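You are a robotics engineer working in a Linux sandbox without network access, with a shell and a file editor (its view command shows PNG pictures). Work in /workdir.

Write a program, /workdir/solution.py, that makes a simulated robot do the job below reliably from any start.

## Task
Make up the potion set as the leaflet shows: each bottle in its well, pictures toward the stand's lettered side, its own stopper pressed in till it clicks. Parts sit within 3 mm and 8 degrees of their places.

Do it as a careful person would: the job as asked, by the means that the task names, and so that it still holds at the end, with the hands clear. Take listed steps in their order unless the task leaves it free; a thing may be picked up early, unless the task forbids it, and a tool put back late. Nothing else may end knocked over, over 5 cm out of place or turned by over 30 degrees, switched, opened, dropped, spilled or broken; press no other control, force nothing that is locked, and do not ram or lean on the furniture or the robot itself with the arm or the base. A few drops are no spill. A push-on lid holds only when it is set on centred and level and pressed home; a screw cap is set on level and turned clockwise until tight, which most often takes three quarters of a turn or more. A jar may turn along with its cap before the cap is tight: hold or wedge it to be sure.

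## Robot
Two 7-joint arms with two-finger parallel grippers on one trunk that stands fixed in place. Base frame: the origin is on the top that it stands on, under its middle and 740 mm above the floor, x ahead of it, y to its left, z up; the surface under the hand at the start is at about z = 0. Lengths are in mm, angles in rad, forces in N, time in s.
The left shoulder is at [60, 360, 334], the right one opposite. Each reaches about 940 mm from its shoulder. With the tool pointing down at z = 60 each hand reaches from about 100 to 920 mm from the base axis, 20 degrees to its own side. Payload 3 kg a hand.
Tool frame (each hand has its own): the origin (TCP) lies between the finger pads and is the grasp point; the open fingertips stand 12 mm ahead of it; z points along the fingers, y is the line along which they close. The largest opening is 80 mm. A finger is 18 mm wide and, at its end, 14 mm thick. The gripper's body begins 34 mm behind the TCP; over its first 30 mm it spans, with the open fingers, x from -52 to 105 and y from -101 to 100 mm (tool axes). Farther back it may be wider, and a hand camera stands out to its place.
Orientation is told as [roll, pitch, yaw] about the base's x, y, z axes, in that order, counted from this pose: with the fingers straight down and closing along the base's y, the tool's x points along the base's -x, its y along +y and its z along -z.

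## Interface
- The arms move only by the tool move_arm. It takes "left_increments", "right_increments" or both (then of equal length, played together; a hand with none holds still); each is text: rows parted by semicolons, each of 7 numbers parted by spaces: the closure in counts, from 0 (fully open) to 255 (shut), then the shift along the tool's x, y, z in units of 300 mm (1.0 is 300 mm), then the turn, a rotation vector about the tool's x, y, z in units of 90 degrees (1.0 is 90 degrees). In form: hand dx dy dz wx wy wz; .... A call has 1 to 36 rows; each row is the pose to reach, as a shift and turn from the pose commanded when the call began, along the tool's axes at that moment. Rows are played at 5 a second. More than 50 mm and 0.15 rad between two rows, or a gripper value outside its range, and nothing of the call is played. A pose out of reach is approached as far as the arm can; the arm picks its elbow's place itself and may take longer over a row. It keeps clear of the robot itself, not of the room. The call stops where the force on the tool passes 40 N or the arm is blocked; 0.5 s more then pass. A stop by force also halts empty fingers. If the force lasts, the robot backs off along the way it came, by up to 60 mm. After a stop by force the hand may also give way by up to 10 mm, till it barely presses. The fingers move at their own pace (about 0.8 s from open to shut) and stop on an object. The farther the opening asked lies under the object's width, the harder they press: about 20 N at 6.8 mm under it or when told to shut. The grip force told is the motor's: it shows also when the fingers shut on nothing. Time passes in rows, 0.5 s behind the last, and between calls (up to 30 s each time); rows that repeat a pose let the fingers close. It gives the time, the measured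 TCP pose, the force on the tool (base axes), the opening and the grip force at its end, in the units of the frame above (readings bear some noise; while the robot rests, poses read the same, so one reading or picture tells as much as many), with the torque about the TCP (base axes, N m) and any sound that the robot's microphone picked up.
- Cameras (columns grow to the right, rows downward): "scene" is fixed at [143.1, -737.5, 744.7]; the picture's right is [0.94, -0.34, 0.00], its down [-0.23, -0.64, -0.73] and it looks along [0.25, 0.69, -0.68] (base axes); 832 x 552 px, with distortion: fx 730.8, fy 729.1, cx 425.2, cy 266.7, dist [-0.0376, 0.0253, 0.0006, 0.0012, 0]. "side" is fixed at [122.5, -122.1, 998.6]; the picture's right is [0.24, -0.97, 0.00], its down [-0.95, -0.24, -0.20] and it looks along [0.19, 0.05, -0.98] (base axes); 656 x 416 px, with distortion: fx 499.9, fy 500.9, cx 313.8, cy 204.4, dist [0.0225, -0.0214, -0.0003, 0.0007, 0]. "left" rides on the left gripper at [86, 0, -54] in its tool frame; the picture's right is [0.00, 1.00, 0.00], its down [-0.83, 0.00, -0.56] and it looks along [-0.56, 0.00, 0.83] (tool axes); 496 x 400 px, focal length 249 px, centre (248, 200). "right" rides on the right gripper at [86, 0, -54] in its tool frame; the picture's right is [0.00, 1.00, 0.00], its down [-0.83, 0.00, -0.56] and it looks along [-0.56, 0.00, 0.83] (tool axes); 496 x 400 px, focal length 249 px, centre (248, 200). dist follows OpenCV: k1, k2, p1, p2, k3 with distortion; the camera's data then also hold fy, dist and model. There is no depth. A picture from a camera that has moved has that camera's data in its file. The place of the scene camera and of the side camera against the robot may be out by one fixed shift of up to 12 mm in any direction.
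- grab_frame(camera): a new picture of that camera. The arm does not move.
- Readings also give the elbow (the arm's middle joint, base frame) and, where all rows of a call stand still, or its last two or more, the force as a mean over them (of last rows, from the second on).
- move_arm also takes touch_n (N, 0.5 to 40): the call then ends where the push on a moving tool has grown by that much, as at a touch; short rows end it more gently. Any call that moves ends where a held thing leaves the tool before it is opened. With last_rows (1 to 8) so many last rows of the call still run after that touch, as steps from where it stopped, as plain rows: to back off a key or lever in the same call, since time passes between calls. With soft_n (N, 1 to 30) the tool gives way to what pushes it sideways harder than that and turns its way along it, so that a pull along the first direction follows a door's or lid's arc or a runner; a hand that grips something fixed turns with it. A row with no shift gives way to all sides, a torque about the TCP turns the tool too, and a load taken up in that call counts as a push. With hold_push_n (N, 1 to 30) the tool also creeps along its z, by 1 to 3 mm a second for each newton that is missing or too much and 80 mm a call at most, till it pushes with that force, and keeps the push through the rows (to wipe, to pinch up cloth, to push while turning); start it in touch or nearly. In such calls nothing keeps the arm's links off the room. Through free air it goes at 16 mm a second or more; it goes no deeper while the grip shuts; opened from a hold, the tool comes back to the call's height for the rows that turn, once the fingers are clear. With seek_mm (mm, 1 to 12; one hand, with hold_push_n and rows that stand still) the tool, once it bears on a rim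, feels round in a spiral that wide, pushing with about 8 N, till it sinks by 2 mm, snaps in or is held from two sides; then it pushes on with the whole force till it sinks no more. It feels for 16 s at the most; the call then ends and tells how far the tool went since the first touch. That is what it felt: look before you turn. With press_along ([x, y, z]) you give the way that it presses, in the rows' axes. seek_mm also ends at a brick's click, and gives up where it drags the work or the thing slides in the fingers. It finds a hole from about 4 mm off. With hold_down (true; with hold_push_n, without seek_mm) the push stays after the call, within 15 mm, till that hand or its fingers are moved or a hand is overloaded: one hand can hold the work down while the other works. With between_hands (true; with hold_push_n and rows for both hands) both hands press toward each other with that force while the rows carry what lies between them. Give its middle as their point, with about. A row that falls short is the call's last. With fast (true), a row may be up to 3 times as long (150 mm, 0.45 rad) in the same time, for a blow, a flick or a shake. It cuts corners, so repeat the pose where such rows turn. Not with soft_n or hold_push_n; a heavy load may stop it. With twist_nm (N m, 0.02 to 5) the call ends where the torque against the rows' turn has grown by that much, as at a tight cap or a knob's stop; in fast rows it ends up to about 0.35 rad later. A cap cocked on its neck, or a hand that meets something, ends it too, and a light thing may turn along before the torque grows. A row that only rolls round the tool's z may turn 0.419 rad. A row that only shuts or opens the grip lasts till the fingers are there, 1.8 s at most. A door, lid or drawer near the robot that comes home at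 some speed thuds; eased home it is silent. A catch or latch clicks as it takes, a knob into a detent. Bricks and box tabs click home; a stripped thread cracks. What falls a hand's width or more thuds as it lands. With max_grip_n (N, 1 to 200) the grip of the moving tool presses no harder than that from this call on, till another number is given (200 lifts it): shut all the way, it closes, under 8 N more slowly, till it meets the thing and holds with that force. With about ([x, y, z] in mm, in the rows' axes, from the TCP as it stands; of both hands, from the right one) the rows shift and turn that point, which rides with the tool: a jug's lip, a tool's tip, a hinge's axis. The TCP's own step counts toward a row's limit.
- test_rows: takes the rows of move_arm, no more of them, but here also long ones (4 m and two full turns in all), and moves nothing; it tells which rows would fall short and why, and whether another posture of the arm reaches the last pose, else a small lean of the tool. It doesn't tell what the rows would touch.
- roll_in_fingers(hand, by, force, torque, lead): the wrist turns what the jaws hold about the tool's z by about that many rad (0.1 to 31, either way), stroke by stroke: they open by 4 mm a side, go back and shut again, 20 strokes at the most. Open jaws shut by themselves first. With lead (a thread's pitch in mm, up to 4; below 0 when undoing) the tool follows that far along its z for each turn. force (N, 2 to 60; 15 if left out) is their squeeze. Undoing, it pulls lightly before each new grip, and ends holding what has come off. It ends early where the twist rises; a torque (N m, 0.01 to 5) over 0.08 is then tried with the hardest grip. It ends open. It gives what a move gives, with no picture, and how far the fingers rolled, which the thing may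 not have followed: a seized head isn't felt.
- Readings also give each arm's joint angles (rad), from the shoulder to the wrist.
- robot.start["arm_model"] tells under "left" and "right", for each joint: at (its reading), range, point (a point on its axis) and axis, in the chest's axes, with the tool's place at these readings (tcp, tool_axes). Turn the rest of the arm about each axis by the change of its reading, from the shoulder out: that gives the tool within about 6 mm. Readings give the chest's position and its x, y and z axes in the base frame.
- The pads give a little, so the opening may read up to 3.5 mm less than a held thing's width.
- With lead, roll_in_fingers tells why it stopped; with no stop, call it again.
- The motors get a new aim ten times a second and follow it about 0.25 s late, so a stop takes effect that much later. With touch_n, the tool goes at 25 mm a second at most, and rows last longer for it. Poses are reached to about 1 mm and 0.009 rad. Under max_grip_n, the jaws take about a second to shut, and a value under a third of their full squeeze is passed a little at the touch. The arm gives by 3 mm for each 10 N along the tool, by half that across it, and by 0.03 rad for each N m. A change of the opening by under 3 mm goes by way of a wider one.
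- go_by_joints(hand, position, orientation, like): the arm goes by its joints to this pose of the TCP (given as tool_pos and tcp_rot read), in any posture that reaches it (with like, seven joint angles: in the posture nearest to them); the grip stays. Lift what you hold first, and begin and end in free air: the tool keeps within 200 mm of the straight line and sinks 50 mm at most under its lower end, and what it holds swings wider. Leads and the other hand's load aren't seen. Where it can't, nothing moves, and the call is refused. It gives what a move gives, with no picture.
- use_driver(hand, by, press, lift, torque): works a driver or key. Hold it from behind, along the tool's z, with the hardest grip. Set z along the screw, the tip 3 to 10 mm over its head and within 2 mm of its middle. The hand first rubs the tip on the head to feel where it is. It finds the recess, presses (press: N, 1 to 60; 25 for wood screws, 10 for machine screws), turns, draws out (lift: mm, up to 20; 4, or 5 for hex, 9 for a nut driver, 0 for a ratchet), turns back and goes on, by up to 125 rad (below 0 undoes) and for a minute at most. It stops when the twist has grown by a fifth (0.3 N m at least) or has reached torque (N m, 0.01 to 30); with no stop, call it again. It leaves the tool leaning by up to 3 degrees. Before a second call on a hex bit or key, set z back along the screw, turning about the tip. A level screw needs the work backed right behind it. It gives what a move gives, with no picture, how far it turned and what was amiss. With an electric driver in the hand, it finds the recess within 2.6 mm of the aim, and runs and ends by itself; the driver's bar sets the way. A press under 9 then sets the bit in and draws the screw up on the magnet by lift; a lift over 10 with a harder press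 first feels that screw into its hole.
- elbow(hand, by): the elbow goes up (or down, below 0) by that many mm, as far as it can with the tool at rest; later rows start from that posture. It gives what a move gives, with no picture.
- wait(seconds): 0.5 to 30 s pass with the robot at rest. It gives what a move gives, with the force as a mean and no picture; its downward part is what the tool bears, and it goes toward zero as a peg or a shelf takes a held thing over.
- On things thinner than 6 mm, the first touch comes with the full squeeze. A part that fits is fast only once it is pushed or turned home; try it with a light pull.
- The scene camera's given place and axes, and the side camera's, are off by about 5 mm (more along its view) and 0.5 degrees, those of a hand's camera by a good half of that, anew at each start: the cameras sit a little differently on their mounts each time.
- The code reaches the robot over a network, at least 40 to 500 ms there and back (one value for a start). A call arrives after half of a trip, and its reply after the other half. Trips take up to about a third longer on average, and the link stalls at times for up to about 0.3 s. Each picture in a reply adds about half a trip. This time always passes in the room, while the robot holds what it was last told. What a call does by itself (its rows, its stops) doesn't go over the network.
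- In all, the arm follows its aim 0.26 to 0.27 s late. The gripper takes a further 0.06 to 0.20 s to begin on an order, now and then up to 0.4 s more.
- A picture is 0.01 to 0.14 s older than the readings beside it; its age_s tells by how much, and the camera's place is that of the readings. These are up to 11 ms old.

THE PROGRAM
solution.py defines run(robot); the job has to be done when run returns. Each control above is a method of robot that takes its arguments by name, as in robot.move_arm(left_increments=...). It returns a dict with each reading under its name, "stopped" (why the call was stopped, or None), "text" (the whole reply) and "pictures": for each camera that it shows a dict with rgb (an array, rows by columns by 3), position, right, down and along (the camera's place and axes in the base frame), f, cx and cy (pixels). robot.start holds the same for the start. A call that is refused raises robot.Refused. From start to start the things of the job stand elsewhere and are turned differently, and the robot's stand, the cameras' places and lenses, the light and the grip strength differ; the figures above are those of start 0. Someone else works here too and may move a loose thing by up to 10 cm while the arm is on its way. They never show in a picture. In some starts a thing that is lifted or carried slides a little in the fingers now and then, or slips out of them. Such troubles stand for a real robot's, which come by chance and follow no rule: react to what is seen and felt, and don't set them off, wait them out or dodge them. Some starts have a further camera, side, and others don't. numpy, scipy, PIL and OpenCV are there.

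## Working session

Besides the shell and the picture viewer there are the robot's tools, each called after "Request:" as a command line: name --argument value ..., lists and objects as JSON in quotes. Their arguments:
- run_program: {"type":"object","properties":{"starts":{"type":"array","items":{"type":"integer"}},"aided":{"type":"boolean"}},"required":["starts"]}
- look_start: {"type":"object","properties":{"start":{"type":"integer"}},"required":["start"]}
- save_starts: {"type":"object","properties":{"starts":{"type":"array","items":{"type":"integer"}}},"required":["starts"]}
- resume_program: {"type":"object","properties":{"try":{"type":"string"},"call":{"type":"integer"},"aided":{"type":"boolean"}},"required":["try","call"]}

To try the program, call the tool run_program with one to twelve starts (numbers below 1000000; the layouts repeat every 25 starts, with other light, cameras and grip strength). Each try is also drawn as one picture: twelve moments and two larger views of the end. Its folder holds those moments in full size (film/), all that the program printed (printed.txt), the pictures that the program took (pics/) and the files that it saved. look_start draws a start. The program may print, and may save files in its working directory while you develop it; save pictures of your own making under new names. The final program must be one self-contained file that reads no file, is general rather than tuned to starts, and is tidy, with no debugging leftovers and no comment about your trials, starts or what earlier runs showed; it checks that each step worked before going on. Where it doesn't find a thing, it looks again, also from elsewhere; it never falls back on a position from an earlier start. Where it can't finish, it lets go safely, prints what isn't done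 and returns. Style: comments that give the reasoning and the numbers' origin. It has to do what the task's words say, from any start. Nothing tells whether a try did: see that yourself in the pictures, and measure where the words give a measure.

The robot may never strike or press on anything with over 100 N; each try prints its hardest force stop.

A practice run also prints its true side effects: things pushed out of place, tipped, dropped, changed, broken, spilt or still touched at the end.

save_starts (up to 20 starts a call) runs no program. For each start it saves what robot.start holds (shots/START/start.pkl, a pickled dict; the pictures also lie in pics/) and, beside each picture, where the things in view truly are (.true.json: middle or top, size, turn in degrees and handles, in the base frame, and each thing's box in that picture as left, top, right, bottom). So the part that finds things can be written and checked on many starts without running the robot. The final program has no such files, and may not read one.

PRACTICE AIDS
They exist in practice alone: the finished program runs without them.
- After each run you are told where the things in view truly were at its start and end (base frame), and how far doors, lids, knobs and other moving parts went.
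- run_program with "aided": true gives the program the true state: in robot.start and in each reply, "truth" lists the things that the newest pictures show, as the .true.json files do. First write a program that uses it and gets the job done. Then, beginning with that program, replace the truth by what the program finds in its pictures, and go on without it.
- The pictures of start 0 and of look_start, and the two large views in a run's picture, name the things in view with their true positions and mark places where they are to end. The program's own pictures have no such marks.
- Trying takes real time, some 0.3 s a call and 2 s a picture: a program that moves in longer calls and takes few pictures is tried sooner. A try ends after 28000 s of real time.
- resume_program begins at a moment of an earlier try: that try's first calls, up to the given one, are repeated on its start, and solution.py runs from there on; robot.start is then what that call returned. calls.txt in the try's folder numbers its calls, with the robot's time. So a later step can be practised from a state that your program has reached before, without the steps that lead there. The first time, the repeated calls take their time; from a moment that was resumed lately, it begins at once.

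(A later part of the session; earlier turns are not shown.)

```bash
cd /workdir; cat src/h_job.py
```

```text
# ------------------------------------------------------------------- the job

# Camera places (x, y, z) and pitches that together show all the table within reach, each bit at least twice.
SURVEY = {'left': [(300, 270, 380, 0), (300, 70, 380, 0), (260, 30, 340, 0.6), (260, 230, 340, 0.6)],
          'right': [(300, -330, 380, 0), (300, -130, 380, 0), (260, -100, 340, 0.6), (260, -300, 340, 0.6)]}
HOVER = 55.0  # the open fingers wait this far above a grasp, which is clear of the part's top
TOUCH = 4.0   # well above the force reading's noise of 0.6 N


class Astray(Setback):
    """Only the part at hand has moved, so a look round its last place will do."""


def apart_from(views, point):
    """A cost for each direction from the point that favours sides it has not been seen from, and steep views."""
    taken = [unit(view.pose[:3, 3] - point) for view in views]
    return lambda ways: sum(12 * np.exp(-(length(ways - way) / 0.6) ** 2) for way in taken) + 5 * (1 - ways[:, 2])


@dataclass(eq=False)
class Move:
    """One arm takes a part by one grasp and brings it to a goal."""
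    cost: float
    arm: Arm
    grasp: Grasp
    goal: np.ndarray
    final: bool = False

    @property
    def opening(self):
        return self.grasp.width + 2 * FINGER_GAP


class Job:
    def __init__(self, robot):
        self.arms = [Arm(robot, 'left'), Arm(robot, 'right')]
        self.arm = self.arms[1]  # the one at work; the other is parked
        self.table, self.views = Table(), []  # and the pictures of the last survey
        self.grasps = {kind: grasps_of(kind) for kind in KINDS}
        self.load = None         # the part in the hand
        self.held = None         # its pose in the tool frame
        self.origin = None       # where it was taken from

    # ---- getting about

    def other(self, arm):
        return self.arms[arm is self.arms[0]]

    def obstacles(self, arm, *without):
        return np.vstack([POST, arm.base(), self.other(arm).parked_body(), self.table.things(*without)])

    def check(self, stop):
        """A move must have run to its end, with the part still in the hand."""
        kind = self.load
        if kind and self.arm.opening < 10:
            # It fell somewhere under the hand.
            self.table.at[kind] = resting(kind, 0, 0, 0, self.arm.pose[:2, 3])
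            self.load = None
            raise Astray(f'the {kind.name} slipped from the fingers')
        if stop:
            raise Setback(f'the {self.arm.side} arm stopped: {stop}')

    def travel(self, goal, then=()):
        """Go to the goal by a clear way, if the arm can also reach the poses after it.  Gives whether it went."""
        arm = self.arm
        load = None if self.load is None else apply(self.held, self.load.skin)
        ways = routes(arm, arm.pose, goal, max(arm.opening, arm.order), self.obstacles(arm), load)
        for way in islice(ways, 4):
            if arm.reaches(thinned(way, 36 - len(then)) + list(then)):
                self.check(arm.play(way))
                return True
        return False

    def untwist(self):
        if not self.travel(self.arm.hub):
            self.arm.slide(raised(self.arm.pose, max(0, 300 - self.arm.pose[2, 3])), 30)
        self.arm.untwist()

    def park(self):
        if not self.travel(self.arm.park):
            self.untwist()
            if not self.travel(self.arm.park):
                raise Setback(f'the {self.arm.side} arm has no way out')

    def use(self, arm):
        """Make this arm the one at work, in a posture that leaves its joints room.  The hands are empty."""
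        if arm is not self.arm:
            self.park()
            self.arm = arm
        if arm.twisted:
            self.untwist()

    def look_at(self, point, wish, arms=None, distances=(190, 250)):
        """Take a picture of a point; wish gives a cost for each direction from the point to the camera."""
        poses = viewpoints(point, distances)
        eyes = (poses @ HAND_CAMERA)[:, :3, 3] - point
        options = []
        for arm in arms or self.arms:
            turning = np.abs([arm.fold(pose)[3] for pose in poses] - arm.fold(arm.pose)[3])
            costs = (wish(unit(eyes)) + length(eyes) / 100 + 0.7 * turning + 6 * (arm is not self.arm)
                     + discomfort(arm, poses, 80, self.obstacles(arm), 12))
            options += [(costs[i], arm, poses[i]) for i in np.argsort(costs)[:24:4] if np.isfinite(costs[i])]
        for _, arm, pose in sorted(options, key=lambda option: option[0]):
            self.use(arm)
            if self.travel(pose):
                return arm.look()
        raise Setback('there is no place to look from')

    # ---- finding things

    def survey(self):
        """Look over the whole table with both hands, and find everything on it."""
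        table, views = self.table, []
        for arm in sorted(self.arms, key=lambda arm: arm is not self.arm):
            self.use(arm)
            arm.order, own = 80.0, []
            for *eye, pitch in SURVEY[arm.side]:
                if self.travel(tool_pose(eye, 0, pitch) @ shift(*-HAND_CAMERA[:3, 3])):
                    own.append(arm.look())
            if not arm.camera.calibrated:
                balance(arm.camera, own)
            views += own
        table.leaflets = table.leaflets or find_leaflets(views)
        if not table.take_stand(views):
            raise Setback('the stand is not to be seen')
        if not any(arm.camera.calibrated for arm in self.arms):
            views += self.calibrate(self.arm, [view for view in views if view.camera is self.arm.camera])
            # The other camera need only agree with this one for as long as its arm takes nothing.
            fit_stand(views, table.stand, (7, 4, 2), calibrate=self.other(self.arm).camera)
        self.views = views
        table.take_parts(views)
        table.clutter = find_clutter(views, table.bodies() + [apply(table.stand, STAND_CORNERS)], table.leaflets)

    def calibrate(self, arm, views):
        """Find how the arm's camera sits on its mount, from three more pictures of the stand from different sides."""
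        centre, more = apply(self.table.stand, [0, 0, STAND_TOP]), []
        for _ in range(3):
            more.append(self.look_at(centre, apart_from(more, centre), [arm], (230,)))
        arm.camera.calibrated = True
        stand, _, share = fit_stand(views + more, self.table.stand, (7, 4, 2, 1.5), self.table.bodies(), arm.camera)
        if share < 0.4:
            arm.camera.mount, arm.camera.calibrated = np.zeros(6), False
            raise Setback('the stand is not where it was')
        self.table.move_stand(stand)
        return more

    def find(self, kind):
        """Make sure of a loose part with close pictures from several sides, and follow it if it has moved."""
        table, views = self.table, []
        point = middle_of(kind, table.at[kind])
        for _ in range(6):
            # A part that was pushed may be 100 mm away, so the first pictures are from farther off.
            views.append(self.look_at(point, apart_from(views, point), distances=(240 if len(views) < 2 else 180,)))
            if len(views) > 1:
                table.search(kind, views[-4:], point)
                point = middle_of(kind, table.at[kind]) if kind in table.at else point
                if kind in table.sure and (len(views) > 3 or tilt_of(table.at[kind]) < 0.1):
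                    return
        table.at.pop(kind, None)
        raise Setback(f'the {kind.name} is not to be seen')

    def follow(self, kind, view):
        if not self.table.follow(kind, view):
            raise Astray(f'the {kind.name} is not where it was')

    def find_label(self, kind):
        """Look at a bottle from new sides until it is clear where its picture is.  Gives the turn to it."""
        table = self.table
        for _ in range(6):
            turn, turns, odds = table.label(kind)
            if turn is not None:
                table.at[kind] = table.at[kind] @ spin('z', turn)
                return wrap(turn)
            sides = np.array([-(table.at[kind] @ spin('z', turn))[:3, 1] for turn in turns])
            middle = middle_of(kind, table.at[kind])
            apart = apart_from([view for view in table.shown[kind] if view.depth(middle) < 280], middle)

            def wish(ways, sides=sides, odds=odds, apart=apart):
                return -25 * ramp(ways @ sides.T, 0.25, 0.75) @ odds / odds.sum() + 0.3 * apart(ways)

            self.follow(kind, self.look_at(middle, wish))
        raise Setback(f"the {kind.name}'s picture is not to be seen")

    # ---- choosing a move

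    def moves(self, kind, pose, goals, final=False):
        """The ways to bring a part from this pose to one of the goals, easiest first."""
        moves = []
        for arm in self.arms:
            obstacles = self.obstacles(arm, kind)
            for width in {grasp.width for grasp in self.grasps[kind]}:
                grasps = [grasp for grasp in self.grasps[kind] if grasp.width == width]
                tools, opening = np.array([grasp.tool for grasp in grasps]), width + 2 * FINGER_GAP
                taking = discomfort(arm, pose @ tools, opening, obstacles) + [grasp.cost for grasp in grasps]
                index = np.flatnonzero(np.isfinite(taking))
                if len(index):
                    ends = np.concatenate([goal @ tools[index] for goal in goals])
                    costs = taking[index] + discomfort(arm, ends, opening, obstacles).reshape(len(goals), -1)
                    # A short turn of the wrist under load is the safer one.
                    costs += [[0.3 * length(turn_between(pose, goal)) + 1.5 * (arm is not self.arm)] for goal in goals]
                    moves += [Move(costs[g, i], arm, grasps[index[i]], goals[g], final)
                              for g, i in np.argwhere(np.isfinite(costs))]
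        return sorted(moves, key=lambda move: move.cost)

    def plan(self, kind):
        """Moves to the part's place or, where those are awkward, to a free spot from which one is easier."""
        table = self.table
        pose, home = table.at[kind], table.home(kind)
        turns = [0] if kind.is_bottle else np.arange(0, TURN, rad(60 if kind.colour == 'cyan' else 15))
        homes = [home @ spin('z', turn) for turn in turns]
        fallen = tilt_of(pose) > 0.1
        # Where a fallen bottle's picture is shows only once it stands.
        direct = [] if fallen and kind.is_bottle else self.moves(kind, pose, homes, True)
        if direct and direct[0].cost < 9:
            return direct
        spot, roll = table.free_spot(kind, pose[:3, 3]), -kind.flats[0] if kind.flats else 0
        yaws = heading(home[:, 0]) + np.arange(12) * TURN / 12
        upright = [resting(kind, 0, yaw, 0, spot) for yaw in (yaws[::2] if kind.is_bottle else yaws[:1])]
        relays = []
        for rest in upright:
            onward = [move.cost for move in self.moves(kind, rest, homes)[:1]] or [30]
            alike = [rest] if kind.is_bottle else [rest @ spin('z', turn) for turn in turns]
            relays += [replace(move, cost=move.cost + onward[0] + 3) for move in self.moves(kind, pose, alike)]
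        if not direct and not relays and fallen:
            # It can't be stood up as it lies, so it is first laid the other way.
            for rest in (resting(kind, kind.rests[0], yaw, roll, spot) for yaw in yaws):
                rest = rest if rest[:3, 1] @ np.cross(UP, rest[:3, 2]) > 0 else rest @ spin('z', np.pi)
                onward = [move.cost for move in self.moves(kind, rest, [resting(kind, 0, yaw, 0, spot)
                                                                        for yaw in yaws])[:1]]
                if onward:
                    relays += [replace(move, cost=move.cost + onward[0])
                               for move in self.moves(kind, pose, [rest, rest @ spin('z', np.pi)])]
        return sorted(direct + relays, key=lambda move: move.cost)

    def approach(self, kind):
        """Bring the open hand over the part, for the best move that the robot's own check allows."""
        tried = []
        for move in self.plan(kind):
            arm, take, give = move.arm, self.table.at[kind] @ move.grasp.tool, move.goal @ move.grasp.tool
            ends = np.r_[arm.fold(take)[3:5], arm.fold(give)[3:5], 9 * arm.sign]
            if any(length(ends - other) < 0.4 for other in tried):
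                continue
            tried.append(ends)
            self.use(arm)
            if not arm.camera.calibrated:
                self.calibrate(arm, [view for view in self.views if view.camera is arm.camera])
            arm.order = move.opening
            carry = arm.sweep(raised(take, HOVER), raised(give, 30), 120)
            if self.travel(raised(take, HOVER), [take, raised(take, HOVER)] + thinned(carry, 8) + [give]):
                return move
            if len(tried) > 11:
                break
        raise Setback(f'there is no way to take the {kind.name}')

    # ---- taking

    def come_down(self, aim, heights):
        """Come down in stages, with a picture and a correction before each; aim gives the tool's goal from a picture.

        Friction puts the arm up to 1.5 mm aside as it starts to sink, so only a
        correction made on the way down holds.  Gives whether the tool touched anything.
        """
        for height in heights:
            view = self.arm.look()
            stop = self.arm.slide(raised(aim(view), height), 4, view.tool, touch_n=TOUCH)
            self.check(None)
            if stop:
                return True
        return False

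    def take(self, kind, move):
        arm, table, grasp = self.arm, self.table, move.grasp

        def aim(view):
            self.follow(kind, view)
            return table.at[kind] @ grasp.tool

        if self.come_down(aim, (HOVER - 8, 15, 0)):
            raise Astray(f'the fingers met something on the way to the {kind.name}')
        view = arm.look()
        off = (inverse(aim(view)) @ view.tool)[:3, 3]
        arm.set_opening(0)
        if abs(arm.opening - grasp.width + 1) > 3:
            arm.set_opening(move.opening)
            raise Astray(f'the fingers did not close on the {kind.name} as they should')
        # The pads centre the part and square it up; along them it stays where it was seen.
        self.load, self.held = kind, shift(-off[0], 0, -off[2]) @ inverse(grasp.tool)
        self.origin = replace(move, goal=table.at.pop(kind), final=False)
        table.sure.discard(kind)
        self.check(arm.slide(raised(arm.pose, 20), 7))

    def in_hand(self, view, grasp):
        """Measure the held part again: it can slide along the pads and swing between them."""
        about = frame(origin=apply(self.held, [0, 0, grasp.height]))
        fit_part([view], self.load, self.held, (3, 0.3, 3, 0.05, 0.1, 0.05), about, held=True)

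    # ---- placing

    def measure_home(self, kind, view):
        """Measure the stand again, and the bottle that a stopper is for."""
        table = self.table
        carried = bodies_of(kind, view.tool @ self.held)
        stand, agree, share = fit_stand([view], table.stand, hiders=table.bodies() + carried)
        if share > 0.4 and agree > 15:
            table.move_stand(stand)
        elif kind.is_bottle:
            raise Setback('the stand is not where it was')
        if not kind.is_bottle:
            under = BOTTLES[STOPPERS.index(kind)]
            # A bottle has 0.8 mm of play in its well.
            pose, support = fit_part([view], SUNK[under], table.at[under], (0.5, 0.5, 1e-3, 1e-6, 1e-6, 1e-6), None,
                                     (2.5, 1, 1), table.bodies(under) + carried)
            if support < 0.15:
                raise Setback(f'the {under.name} is not where it was')
            table.at[under] = pose
        return table.home(kind)

    def place(self, kind, move):
        arm, table = self.arm, self.table
        turn = inverse(table.home(kind)) @ move.goal if move.final else None
        depth = 0 if not move.final else 16 if kind.is_bottle else 8  # of the well, or of the plug
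        if not self.travel(raised(move.goal @ inverse(self.held), depth + 14)):
            raise Setback(f'there is no way to carry the {kind.name}')
        goal = move.goal

        def aim(view):
            nonlocal goal
            self.in_hand(view, move.grasp)
            goal = self.measure_home(kind, view) @ turn if move.final else goal
            return goal @ inverse(self.held)

        def short():
            return (arm.pose @ self.held)[2, 3] - goal[2, 3]

        def caught():
            return move.final and short() > (4 if kind.is_bottle else depth - 2)

        for _ in range(3):
            self.come_down(aim, depth + np.array([9, 5, 2.5] if move.final else [6]))
            arm.slide(raised(arm.pose, -short() - 5), 1.5, touch_n=TOUCH)
            if caught():
                arm.play([arm.pose] * 2, hold_push_n=10, seek_mm=3, press_along=(-arm.pose[2, :3]).tolist())
                arm.slide(raised(arm.pose, -short() - 5), 1.5, touch_n=TOUCH)
            self.check(None)
            if not caught():
                break
            arm.slide(raised(arm.pose, depth + 12 - short()), 5)
        else:
            raise Setback(f'the {kind.name} does not go in')
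        if move.final and not kind.is_bottle:
            for _ in range(6):
                arm.slide(raised(arm.pose, -2), 1)
            arm.slide(raised(arm.pose, arm.push / 2.6), 2)
        self.release(kind, move, goal)

    def release(self, kind, move, pose):
        arm, table = self.arm, self.table
        arm.set_opening(move.opening)
        self.load = None
        table.at[kind], table.shown[kind] = pose, []
        self.check(arm.slide(raised(arm.pose, HOVER), 10))
        view = arm.look()
        if move.final:
            table.seated.add(kind)
            if not table.sits(kind, view):
                print('NOT SITTING', kind.name)
        else:
            table.sure.add(kind)
            self.follow(kind, view)

    # ---- the whole job

    def bring(self, kind):
        """One move of a part toward its place."""
        table = self.table
        if kind not in table.at:
            raise Setback(f'the {kind.name} is not to be seen')
        if kind not in table.sure:
            self.find(kind)
        if kind.is_bottle and tilt_of(table.at[kind]) < 0.1:
            self.find_label(kind)
        move = self.approach(kind)
        self.take(kind, move)
        self.place(kind, move)

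    def back_off(self):
        """After a setback: put back what the hand holds, and rise clear of everything."""
        with suppress(Setback):
            if self.load:
                self.place(self.load, self.origin)
        arm = self.arm
        if self.load:
            arm.slide(raised(arm.pose, -arm.pose[2, 3]), 4, touch_n=TOUCH)
            arm.set_opening(self.origin.opening)
            self.load = None
        arm.slide(raised(arm.pose, max(0, 130 - arm.pose[2, 3])), 15)

    def work(self):
        lost = True
        for kind in KINDS:
            for _ in range(8):
                try:
                    if lost:
                        self.survey()
                    lost = False
                    self.bring(kind)
                except Setback as setback:
                    print(f'Setback: {setback}.')
                    lost = not isinstance(setback, Astray)
                    self.table.sure.discard(kind)
                    self.back_off()
                if kind in self.table.seated:
                    break
            else:
                return


def run(robot):
    job = Job(robot)
    for arm in job.arms:  # both hands begin over the table; they first rise above everything on it
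        arm.slide(raised(arm.pose, max(0, 370 - arm.pose[2, 3])), 35)
    job.use(job.arms[0])
    job.work()
    job.park()
```

```bash
cd /workdir; cat src/a_shapes.py src/d_room.py src/e_arm.py
```

```text
"""Make up the potion set: four bottles into their wells, then a stopper into each.

Everything is measured with the two hand cameras, whose poses the robot gives to
0.1 mm.  Lengths are in mm, angles in rad, forces in N; a pose is a 4 x 4 matrix.
"""
from contextlib import suppress
from dataclasses import dataclass, field, replace
from itertools import combinations, islice

import cv2
import numpy as np
from scipy import ndimage
from scipy.optimize import least_squares
from scipy.spatial import cKDTree
from scipy.spatial.transform import Rotation

TURN = 2 * np.pi
UP = np.array([0.0, 0.0, 1.0])
rad = np.radians


# ------------------------------------------------------------------ geometry

def frame(axes=np.eye(3), origin=(0, 0, 0)):
    pose = np.eye(4)
    pose[:3, :3], pose[:3, 3] = axes, origin
    return pose


def shift(x, y, z):
    return frame(origin=(x, y, z))


def spin(axis, angle):
    return frame(Rotation.from_euler(axis, angle).as_matrix())


def nudge(six):
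    """The pose of a shift (first three numbers) and a rotation vector (last three)."""
    return frame(Rotation.from_rotvec(six[3:]).as_matrix(), six[:3])


def turn_between(a, b):
    """Rotation vector from pose a to pose b, in a's axes."""
    return Rotation.from_matrix(a[:3, :3].T @ b[:3, :3]).as_rotvec()


def inverse(pose):
    return frame(pose[:3, :3].T, -pose[:3, :3].T @ pose[:3, 3])


def apply(pose, points):
    return np.asarray(points, float) @ pose[:3, :3].T + pose[:3, 3]


def length(vectors):
    return np.linalg.norm(vectors, axis=-1)


def unit(vectors):
    return vectors / np.maximum(length(vectors), 1e-9)[..., None]


def wrap(angle):
    return (angle + np.pi) % TURN - np.pi


def heading(vector):
    return np.arctan2(vector[1], vector[0])


def tilt_of(pose):
    return np.arccos(np.clip(pose[2, 2], -1, 1))


def lattice(*ranges):
    """All points of a grid, given as one array of values for each coordinate."""
    return np.stack(np.meshgrid(*ranges, indexing='ij'), -1).reshape(-1, len(ranges))


# -------------------------------------------------------------------- shapes
# The sizes of the set's parts, as measured in close pictures and between the jaws.
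# A part's frame has its origin under the middle of its foot; a bottle's picture
# and the stand's letters both face -y, so a seated bottle has the stand's axes.

def polygon(corners, rx=1.0, ry=None, first=0.0):
    angles = first + np.arange(corners) * TURN / corners
    return np.c_[rx * np.cos(angles), (ry or rx) * np.sin(angles)]


CIRCLE = polygon(24)


@dataclass(eq=False)
class Piece:
    """A convex piece: a cross-section, scaled at a few heights."""
    colour: str
    section: np.ndarray
    profile: list

    def __post_init__(self):
        self.corners = np.vstack([self.ring(z) for z, _ in self.profile])

    def ring(self, z):
        scale = np.interp(z, *zip(*self.profile))
        return np.c_[self.section * scale, np.full(len(self.section), z)]


@dataclass(eq=False)
class Kind:
    name: str
    colour: str
    pieces: list
    mark: float        # height of the middle of the coloured body or head
    flats: tuple = ()  # directions in which a bottle has faces for the pads
    rests: tuple = ()  # tilts at which it can lie on the table

    def __post_init__(self):
        self.corners = np.vstack([piece.corners for piece in self.pieces])
        self.height = self.corners[:, 2].max()
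        self.is_bottle = self.height > 60
        self.skin = np.vstack([piece.ring(z)[::max(1, len(piece.section) // 12)] for piece in self.pieces
                               for z in np.r_[piece.profile[0][0]:piece.profile[-1][0]:7, piece.profile[-1][0]]])


def bottle(name, colour, section, flats):
    return Kind(name + ' bottle', colour,
                [Piece(colour, section, [(0, 0.88), (1.9, 1), (47.5, 1), (51, 0.94), (54.5, 0.8)]),
                 Piece(colour, CIRCLE, [(54, 8.9), (67, 8.9)]),
                 Piece(colour, CIRCLE, [(67, 10.25), (70.1, 10.25)])],
                25, tuple(rad(flats)), (rad(90),))


def stopper(name, colour, head, mark, rests):
    return Kind(name + ' stopper', colour,
                [Piece('cork', CIRCLE, [(0, 4.5), (2, 6.3), (9, 6.3)]),
                 Piece('cork', CIRCLE, [(9.4, 10.2), (17.3, 10.2), (18.3, 9.2)])] + head,
                mark, rests=tuple(rad(rests)))


# In the order of the leaflet's steps, which is also that of the wells.
BOTTLES = [bottle('six-sided', 'orange', polygon(6, 18.5), range(30, 360, 60)),
           bottle('round', 'green', polygon(32, 16), ()),
           bottle('oval', 'red', polygon(32, 19, 12.5), (90, 270)),
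           bottle('square', 'purple', polygon(4, 15 * 2 ** 0.5, first=TURN / 8), range(0, 360, 90))]
STOPPERS = [
    stopper('crystal', 'cyan', [Piece('cyan', polygon(6), [(18.3, 7.5), (36, 10.3), (49.3, 0.3)])], 31, (94,)),
    stopper('toadstool', 'red',
            [Piece('white', CIRCLE, [(18.3, 5.5), (27.9, 4.5)]),
             Piece('red', CIRCLE, [(27.9, 12.9), (30.8, 13), (36, 9.2), (38.3, 5.5), (39.5, 1)])], 30, (82, 135)),
    stopper('eyeball', 'white',
            [Piece('white', CIRCLE, [(28.4 - 11.5 * np.cos(a), 11.5 * np.sin(a)) for a in np.linspace(0.5, 2.5, 10)]),
             Piece('green', CIRCLE, [(37.7, 6), (39.4, 3.3), (40, 1)])], 28.4, (88,)),
    stopper('pumpkin', 'orange',
            [Piece('orange', CIRCLE, [(18.3, 9), (19, 11.2), (22, 12.1), (26, 12.4), (30, 12.3), (33.5, 10.5), (35, 4)]),
             Piece('stem', polygon(8), [(35, 1.8), (42, 1.8)])], 26, (80, 134))]
KINDS = BOTTLES + STOPPERS

STAND_TOP = 20.0
STAND_OUTLINE = np.array([(-114, -22), (-70, -33), (114, -24), (114, 24), (-70, 33), (-114, 22)], float)
WELLS = [shift(x, 0, 4) for x in (-84, -28, 28, 84)]  # a seated bottle in the stand's frame
SEAT = shift(0, 0, 62)                                # a seated stopper in its bottle's frame


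def sunk(kind):
    """What shows of a seated part: a bottle stands 16 mm deep in its well, and a stopper's plug is hidden."""
    body = kind.pieces[0]
    shown = [replace(body, profile=[(STAND_TOP - 4.5, 1)] + body.profile[2:])] if kind.is_bottle else []
    return replace(kind, pieces=shown + kind.pieces[1:])


SUNK = {kind: sunk(kind) for kind in KINDS}


# ---------------------------------------------------- what else is on the table

LEAFLET_SLOPE = rad(63)  # a leaflet leans back on its own foot, and is 265 mm high


def find_leaflets(views):
    """The leaflets, from their print seen in two pictures.  Each is (x at y = 0, dx / dy, least y, greatest y)."""
    sift, matcher, points = cv2.SIFT_create(1500), cv2.BFMatcher(), [np.zeros((0, 3))]
    marks = [sift.detectAndCompute(cv2.cvtColor(view.raw, cv2.COLOR_RGB2GRAY), view.clear) for view in views]
    sights = [(view, *mark) for view, mark in zip(views, marks) if len(mark[0]) > 1]
    for (a, keys_a, codes_a), (b, keys_b, codes_b) in combinations(sights, 2):
        pairs = [m for m, n in matcher.knnMatch(codes_a, codes_b, k=2) if m.distance < 0.8 * n.distance]
        base = b.pose[:3, 3] - a.pose[:3, 3]
        if not pairs or length(base) < 80:
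            continue
        ray_a = a.rays(np.array([keys_a[m.queryIdx].pt for m in pairs]))
        ray_b = b.rays(np.array([keys_b[m.trainIdx].pt for m in pairs]))
        square = np.cross(ray_a, ray_b)
        reach = (np.cross(base, ray_b) * square).sum(1) / np.maximum(length(square) ** 2, 1e-6)
        meet = (np.abs(unit(square) @ base) < 6) & (length(square) > 0.15) & (reach > 0)
        points.append(a.pose[:3, 3] + ray_a[meet] * reach[meet, None])
    points = np.vstack(points)
    points = points[(points[:, 2] > 25) & (points[:, 2] < 280) & (points[:, 0] > 400) & (points[:, 0] < 850)]
    foot, y = points[:, 0] - points[:, 2] / np.tan(LEAFLET_SLOPE), points[:, 1]
    leaflets, taken = [], []
    while len(y) >= 12 and len(leaflets) < 3:
        # A sheet is 420 mm wide: try one about each point, at each likely slant.
        on = max(((np.abs(foot - foot[i] - slant * (y - y[i])) < 6) & (np.abs(y - y[i]) < 220)
                  for i in range(0, len(y), 1 + len(y) // 150) for slant in np.arange(-0.3, 0.31, 0.03)), key=np.sum)
        if on.sum() < 12:
            break
        slant, x = np.polyfit(y[on], foot[on], 1) if np.ptp(y[on]) > 100 else (0, foot[on].min() - 10)
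        low, high = np.percentile(y[on], [2, 98])
        # What was not seen of a sheet may lie to either side, but not in front of another sheet.
        spare = max(30, 420 - (high - low))
        leaflets.append((x, slant, max([low - spare] + [end for end in taken if end < low]),
                         min([high + spare] + [end for end in taken if end > high])))
        taken += [low, high]
        rest = (y < low - 30) | (y > high + 30)
        foot, y = foot[rest], y[rest]
    return leaflets


def leaflet_points(leaflets):
    sheets = [np.zeros((0, 3))]
    for x, slant, low, high in leaflets:
        y, z = lattice(np.arange(low, high + 1, 9), np.arange(0, 270, 9)).T
        sheets.append(np.c_[x + slant * y + z / np.tan(LEAFLET_SLOPE), y, z])
    return np.vstack(sheets)


def before_leaflets(leaflets, places):
    x, y = places[:, 0], places[:, 1]
    return np.all([x > -1e9] + [(y < low) | (y > high) | (x < x0 + slant * y + 5)
                                for x0, slant, low, high in leaflets], 0)


def find_clutter(views, known, leaflets):
    """Points on the things that are not the job's: the wooden rack, and the other kit on its blue mat."""
    masks = [view.free(known) for view in views]
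    xs, ys = np.arange(60, 620, 5.0), np.arange(-480, 560, 5.0)
    places = lattice(xs, ys)

    def level(z):
        return np.c_[places, np.full(len(places), z)]

    def solid(cells, size):
        cells = (cells & before_leaflets(leaflets, places)).reshape(len(xs), len(ys))
        return ndimage.binary_opening(cells, np.ones((size, size)))

    wood, seen = vote(views, 'wood', level(12), masks)
    points = [level(12)[solid((wood > 0.7) & (seen > 1), 3).ravel()]]
    patches, count = ndimage.label(solid(vote(views, 'blue', level(0), masks)[0] > 0.4, 2))
    if count:
        mat = np.zeros(patches.shape, np.uint8)
        blue = patches == 1 + np.bincount(patches[patches > 0] - 1).argmax()
        cv2.fillConvexPoly(mat, cv2.convexHull(cv2.findNonZero(np.uint8(blue))), 1)
        # Something stands where the pictures show no blue.  The white ghost is
        # 96 mm high and 61 mm wide; the rest of that kit stays under 50 mm.
        blue, seen = vote(views, 'blue', level(2), masks)
        taken = solid(ndimage.binary_erosion(mat).ravel() & (seen > 0) & (blue < 0.45), 5)
        inward = ndimage.distance_transform_edt(taken).ravel()
        points += [level(z)[inward > cells] for z, cells in ((10, 0), (28, 1.5), (48, 3))]
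        pale = np.mean([vote(views, 'pale', level(z), masks)[0] for z in (5, 25, 45, 65)], 0) ** 2 * (1 - blue)
        pale = ndimage.gaussian_filter(pale.reshape(taken.shape) * taken, 3.5)
        if pale.max() > 0.15:
            points += [np.c_[CIRCLE * radius + places[pale.argmax()], np.full(len(CIRCLE), z)] for z, radius in
                       ((10, 34), (25, 33), (40, 32), (55, 30), (70, 28), (82, 23), (92, 15), (100, 6))]
    return np.vstack(points)


# ------------------------------------------------------------------ the arms

class Setback(Exception):
    """A step did not go as it should; the job looks again and carries on."""


def tool_pose(position, yaw=0.0, pitch=0.0, roll=0.0):
    """Pitch above 0 raises the camera's side of the hand; at yaw 0 the camera looks along +x."""
    return frame(Rotation.from_euler('xyz', [roll, pitch, yaw]).as_matrix() * [-1, 1, -1], position)


def raised(pose, by):
    return shift(0, 0, by) @ pose


def hand_boxes(opening):
    """The hand as boxes in the tool frame: (least corner, greatest corner).  The first two are the fingertips."""
    inner = opening / 2
    fingers = [[(-half, inner, front), (half, inner + thick, back)]
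               for half, thick, front, back in ((9, 14, -6, 12), (10, 20, -14, -6), (10.5, 26, -34, -14))]
    mirrored = [[(a[0], -b[1], a[2]), (b[0], -a[1], b[2])] for a, b in fingers]
    return np.array([box for pair in zip(fingers, mirrored) for box in pair] + [
        [(-22, -101, -105), (22, 101, -34)],   # body
        [(-22, -122, -110), (22, 122, -60)],   # its cable
        [(-52, -18, -80), (-20, 18, -40)],     # the block behind it
        [(70, -16, -80), (108, 16, -38)],      # camera
        [(20, -16, -100), (100, 16, -68)],     # its strut
        [(-72, -72, -150), (72, 72, -108)],    # the last link with its handle
        [(-50, -50, -250), (50, 50, -95)]], float)


def balls(points, radius):
    """Obstacles are rows of x, y, z and a radius."""
    return np.c_[points, np.full(len(points), radius)]


def rod(a, b, radius):
    return balls(np.linspace(a, b, 2 + int(2 * length(np.subtract(b, a)) / radius)), radius)


def hand_clearance(poses, opening, obstacles, first_box=0):
    """For each tool pose, the least gap between the hand and the obstacles or the table (counted up to 40 mm)."""
    boxes = hand_boxes(opening)
    middles, halves = boxes.mean(1), (boxes[:, 1] - boxes[:, 0]) / 2
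    gaps = np.zeros(len(poses))
    for i, pose in enumerate(poses):
        lowest = apply(pose, middles)[:, 2] - halves @ np.abs(pose[2, :3])
        # The table's height is known well, so the fingertips may come closer to it than to anything else.
        gaps[i] = min(40, 4 * lowest[:2].min(), lowest[2:].min())
        local = apply(inverse(pose), obstacles[:, :3])
        near = np.all(np.abs(local - [18, 0, -119]) < np.add.outer(obstacles[:, 3], [130, 162, 171]), 1)
        if near.any():
            beyond = np.abs(local[near, None] - middles[first_box:]) - halves[first_box:]
            distance = length(np.maximum(beyond, 0)) + np.minimum(beyond.max(2), 0)
            gaps[i] = min(gaps[i], (distance.min(1) - obstacles[near, 3]).min())
    return gaps


# The post between the arms: its foot, its bracket and its slanting pole.
POST = np.vstack([balls(np.c_[CIRCLE * 37, np.full(len(CIRCLE), 15)], 20),
                  rod((50, -10, 86), (-100, -10, 86), 26), rod((50, 10, 86), (-100, 10, 86), 26),
                  rod((0, 0, 20), (0, 0, 70), 40), rod((0, 0, 100), (-100, 0, 530), 30)])


class Arm:
    """One arm with its gripper and camera.  It moves along given poses; planning is the job's."""

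    def __init__(self, robot, side):
        self.robot, self.side, self.reading = robot, side, robot.start
        self.sign = 1 if side == 'left' else -1
        model = robot.start['arm_model'][side]
        chest = frame(np.array(robot.start['chest axes']).T, robot.start['chest position'])
        self.zero, self.limits = np.array(model['at']), np.array(model['range'])
        self.points, self.axes = apply(chest, model['point']), np.array(model['axis']) @ chest[:3, :3].T
        self.zero_tool = chest @ frame(np.array(model['tool_axes']).T, model['tcp'])
        self.camera = Camera()
        self.order = 80.0  # the opening last asked for; 0 grips
        # Out of the other arm's way, yet over the table: beside it there may be a wall or a lamp.
        self.park = tool_pose((290, -460, 370), 0.8) if side == 'right' else tool_pose((380, 410, 370), -1.2)
        self.hub = tool_pose((360, 110 * self.sign, 240), -0.7 * self.sign)

    # ---- readings

    @property
    def pose(self):
        roll, pitch, yaw = self.reading[self.side + '_tcp_rot']
        return tool_pose(self.reading[self.side + '_tool_pos'], yaw, pitch, roll)

    @property
    def opening(self):
        return self.reading[self.side + '_gripper_width']

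    @property
    def push(self):
        """How hard the tool presses down."""
        return self.reading[self.side + '_wrist_force'][2]

    def look(self):
        picture = self.robot.grab_frame(camera=self.side)['pictures'][self.side]
        return View(self.camera, picture, self.opening)

    # ---- kinematics

    def fold(self, pose):
        """A pose as radius and azimuth about the shoulder, height, wrist turn, pitch and roll.

        The wrist turn is the yaw less the azimuth; the last joint gives it 164
        degrees either way from a middle 45 degrees inward.  A straight line in
        these numbers keeps off both the arm's own base and that joint's ends.
        """
        offset = pose[:2, 3] - self.points[0, :2]
        roll, pitch, yaw = Rotation.from_matrix(pose[:3, :3] * [-1, 1, -1]).as_euler('xyz')
        middle = -self.sign * TURN / 8
        return np.array([length(offset), heading(offset), pose[2, 3],
                         middle + wrap(yaw - heading(offset) - middle), pitch, roll])

    def unfold(self, numbers):
        radius, azimuth, z, wrist, pitch, roll = numbers
        x, y = self.points[0, :2] + radius * np.array([np.cos(azimuth), np.sin(azimuth)])
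        return tool_pose((x, y, z), azimuth + wrist, pitch, roll)

    def forward(self, joints):
        """For rows of joint angles: the tool's axes and place, and a point and the axis of each joint."""
        turn, move = np.tile(np.eye(3), (len(joints), 1, 1)), np.zeros((len(joints), 3))
        points, axes = [], []
        for point, axis, angles in zip(self.points, self.axes, (joints - self.zero).T):
            points.append(turn @ point + move)
            axes.append(turn @ axis)
            turn = turn @ Rotation.from_rotvec(np.outer(angles, axis)).as_matrix()
            move = points[-1] - turn @ point
        return (turn @ self.zero_tool[:3, :3], turn @ self.zero_tool[:3, 3] + move,
                np.stack(points, 1), np.stack(axes, 1))

    def solve(self, poses):
        """Joint angles for these poses, elbow up, and how far each set stays from the joints' ends (rad)."""
        change = np.array([self.fold(pose) for pose in poses]) - self.fold(self.zero_tool)
        joints = np.tile(self.zero, (len(poses), 1))
        joints[:, 0] += change[:, 1] * np.sign(self.axes[0, 2])
        joints[:, 6] += change[:, 3] * np.sign(self.axes[6, 2])
        for _ in range(24):
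            turn, tip, points, axes = self.forward(joints)
            miss = np.c_[(poses[:, :3, 3] - tip) / 300,
                         Rotation.from_matrix(poses[:, :3, :3] @ turn.transpose(0, 2, 1)).as_rotvec()]
            slopes = np.concatenate([np.cross(axes, tip[:, None] - points) / 300, axes], 2)
            step = (slopes @ np.linalg.solve(slopes.transpose(0, 2, 1) @ slopes + 0.003 * np.eye(6), miss[..., None]))[..., 0]
            joints += step / np.maximum(1, np.abs(step).max(1, keepdims=True) / 0.25)
        spare = np.minimum(joints - self.limits[:, 0], self.limits[:, 1] - joints)
        spare[:, 3] = np.minimum(spare[:, 3], joints[:, 3] - 0.65)  # the elbow is straight at 0.47
        return joints, np.where(length(miss) < 0.01, spare.min(1), -1)

    def links(self, joints):
        """Balls round the forearm and the wrist, for rows of joint angles."""
        _, _, points, _ = self.forward(joints)
        elbow, wrist, last = points[:, 3], points[:, 5], points[:, 6]
        middles = np.stack([elbow + (wrist - elbow) * share for share in (0, 0.3, 0.55, 0.8, 1)] + [last], 1)
        return np.concatenate([middles, np.broadcast_to([[75], [70], [65], [75], [75], [60]], (len(joints), 6, 1))], 2)

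    def base(self):
        x, y, z = self.points[0]
        return np.vstack([rod((x, y, 0), (x, y, z), 85), rod((x - 60, y, 0), (x - 60, y, 70), 100)])

    def parked_body(self):
        joints = self.solve(self.park[None])[0]
        _, tip, points, axes = self.forward(joints)
        shoulder, across = points[0, 1], 75 * axes[0, 1]
        return np.vstack([self.base(), rod(shoulder - across, shoulder + across, 75), rod(shoulder, points[0, 3], 75),
                          self.links(joints)[0], balls(tip + 80 * UP, 125)])

    # ---- moving

    def rows(self, start, poses):
        counts, turn, rows = round(255 * (1 - self.order / 80)), np.zeros(3), []
        for pose in poses:
            short = turn_between(start, pose)  # past half a turn, the way round has to stay the same
            turn = min(short, short - TURN * unit(short), key=lambda way: length(way - turn))
            step = np.r_[(inverse(start) @ pose)[:3, 3] / 300, turn / (TURN / 4)]
            rows.append(f'{counts} ' + ' '.join(f'{value:.6f}' for value in step))
        return {self.side + '_increments': '; '.join(rows)}

    def reaches(self, poses):
        """Whether the robot's own check lets the tool pass through these poses."""
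        try:
            return 'fall short' not in self.robot.test_rows(**self.rows(self.pose, poses))['text']
        except self.robot.Refused:
            return False

    def play(self, poses, start=None, **options):
        """Go through these poses, 0.2 s each.  Gives why the robot stopped short, or None.

        Rows count from the commanded pose, which friction keeps a few mm from
        the true one; counting them from the measured pose takes that offset out.
        """
        start = self.pose if start is None else start
        for first in range(0, len(poses), 36):
            batch = poses[first:first + 36]
            self.reading = self.robot.move_arm(**self.rows(start, batch), **options)
            if self.reading['stopped'] or 'out of reach' in self.reading['text']:
                return self.reading['stopped'] or 'out of reach'
            start = batch[-1]
        return None

    def slide(self, goal, step=15.0, start=None, **options):
        """A straight move in steps of at most so many mm."""
        start = self.pose if start is None else start
        move = np.r_[(inverse(start) @ goal)[:3, 3], turn_between(start, goal)]
        count = 1 + int(max(length(move[:3]) / step, length(move[3:]) / 0.1))
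        return self.play([start @ nudge(move * k / count) for k in range(1, count + 1)], start, **options)

    @property
    def twisted(self):
        """The robot picks the elbow's place, and over many moves it winds the upper arm toward its stops."""
        return abs(self.reading[self.side + '_joint angles'][2]) > 1.2

    def untwist(self):
        """Go by the joints to the hub, into the posture with the elbow on top."""
        roll, pitch, yaw = Rotation.from_matrix(self.hub[:3, :3] * [-1, 1, -1]).as_euler('xyz')
        with suppress(self.robot.Refused):
            self.reading = self.robot.go_by_joints(hand=self.side, position=self.hub[:3, 3].tolist(),
                                                   orientation=[roll, pitch, yaw],
                                                   like=self.solve(self.hub[None])[0][0].tolist())

    def set_opening(self, opening):
        self.order = float(np.clip(opening, 0, 80))
        self.play([self.pose] * 2)

    def sweep(self, start, goal, step):
        """Poses from start to goal round the shoulder, easing in and out; step is the longest in mm."""
        a, b = self.fold(start), self.fold(goal)
        way = length(np.array([b[0] - a[0], (b[1] - a[1]) * max(a[0], b[0]), b[2] - a[2]]))
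        angle = length(np.array([b[1] - a[1] + b[3] - a[3], b[4] - a[4], b[5] - a[5]]))
        rows = max(way / step, angle / (0.0033 * step))
        count = int(np.ceil(rows)) + 2 if rows > 0.01 else 0
        speeds = np.minimum(np.minimum(np.arange(count) + 1, count - np.arange(count)), 3)
        return [self.unfold(a + (b - a) * share) for share in np.cumsum(speeds) / max(speeds.sum(), 1)]
```

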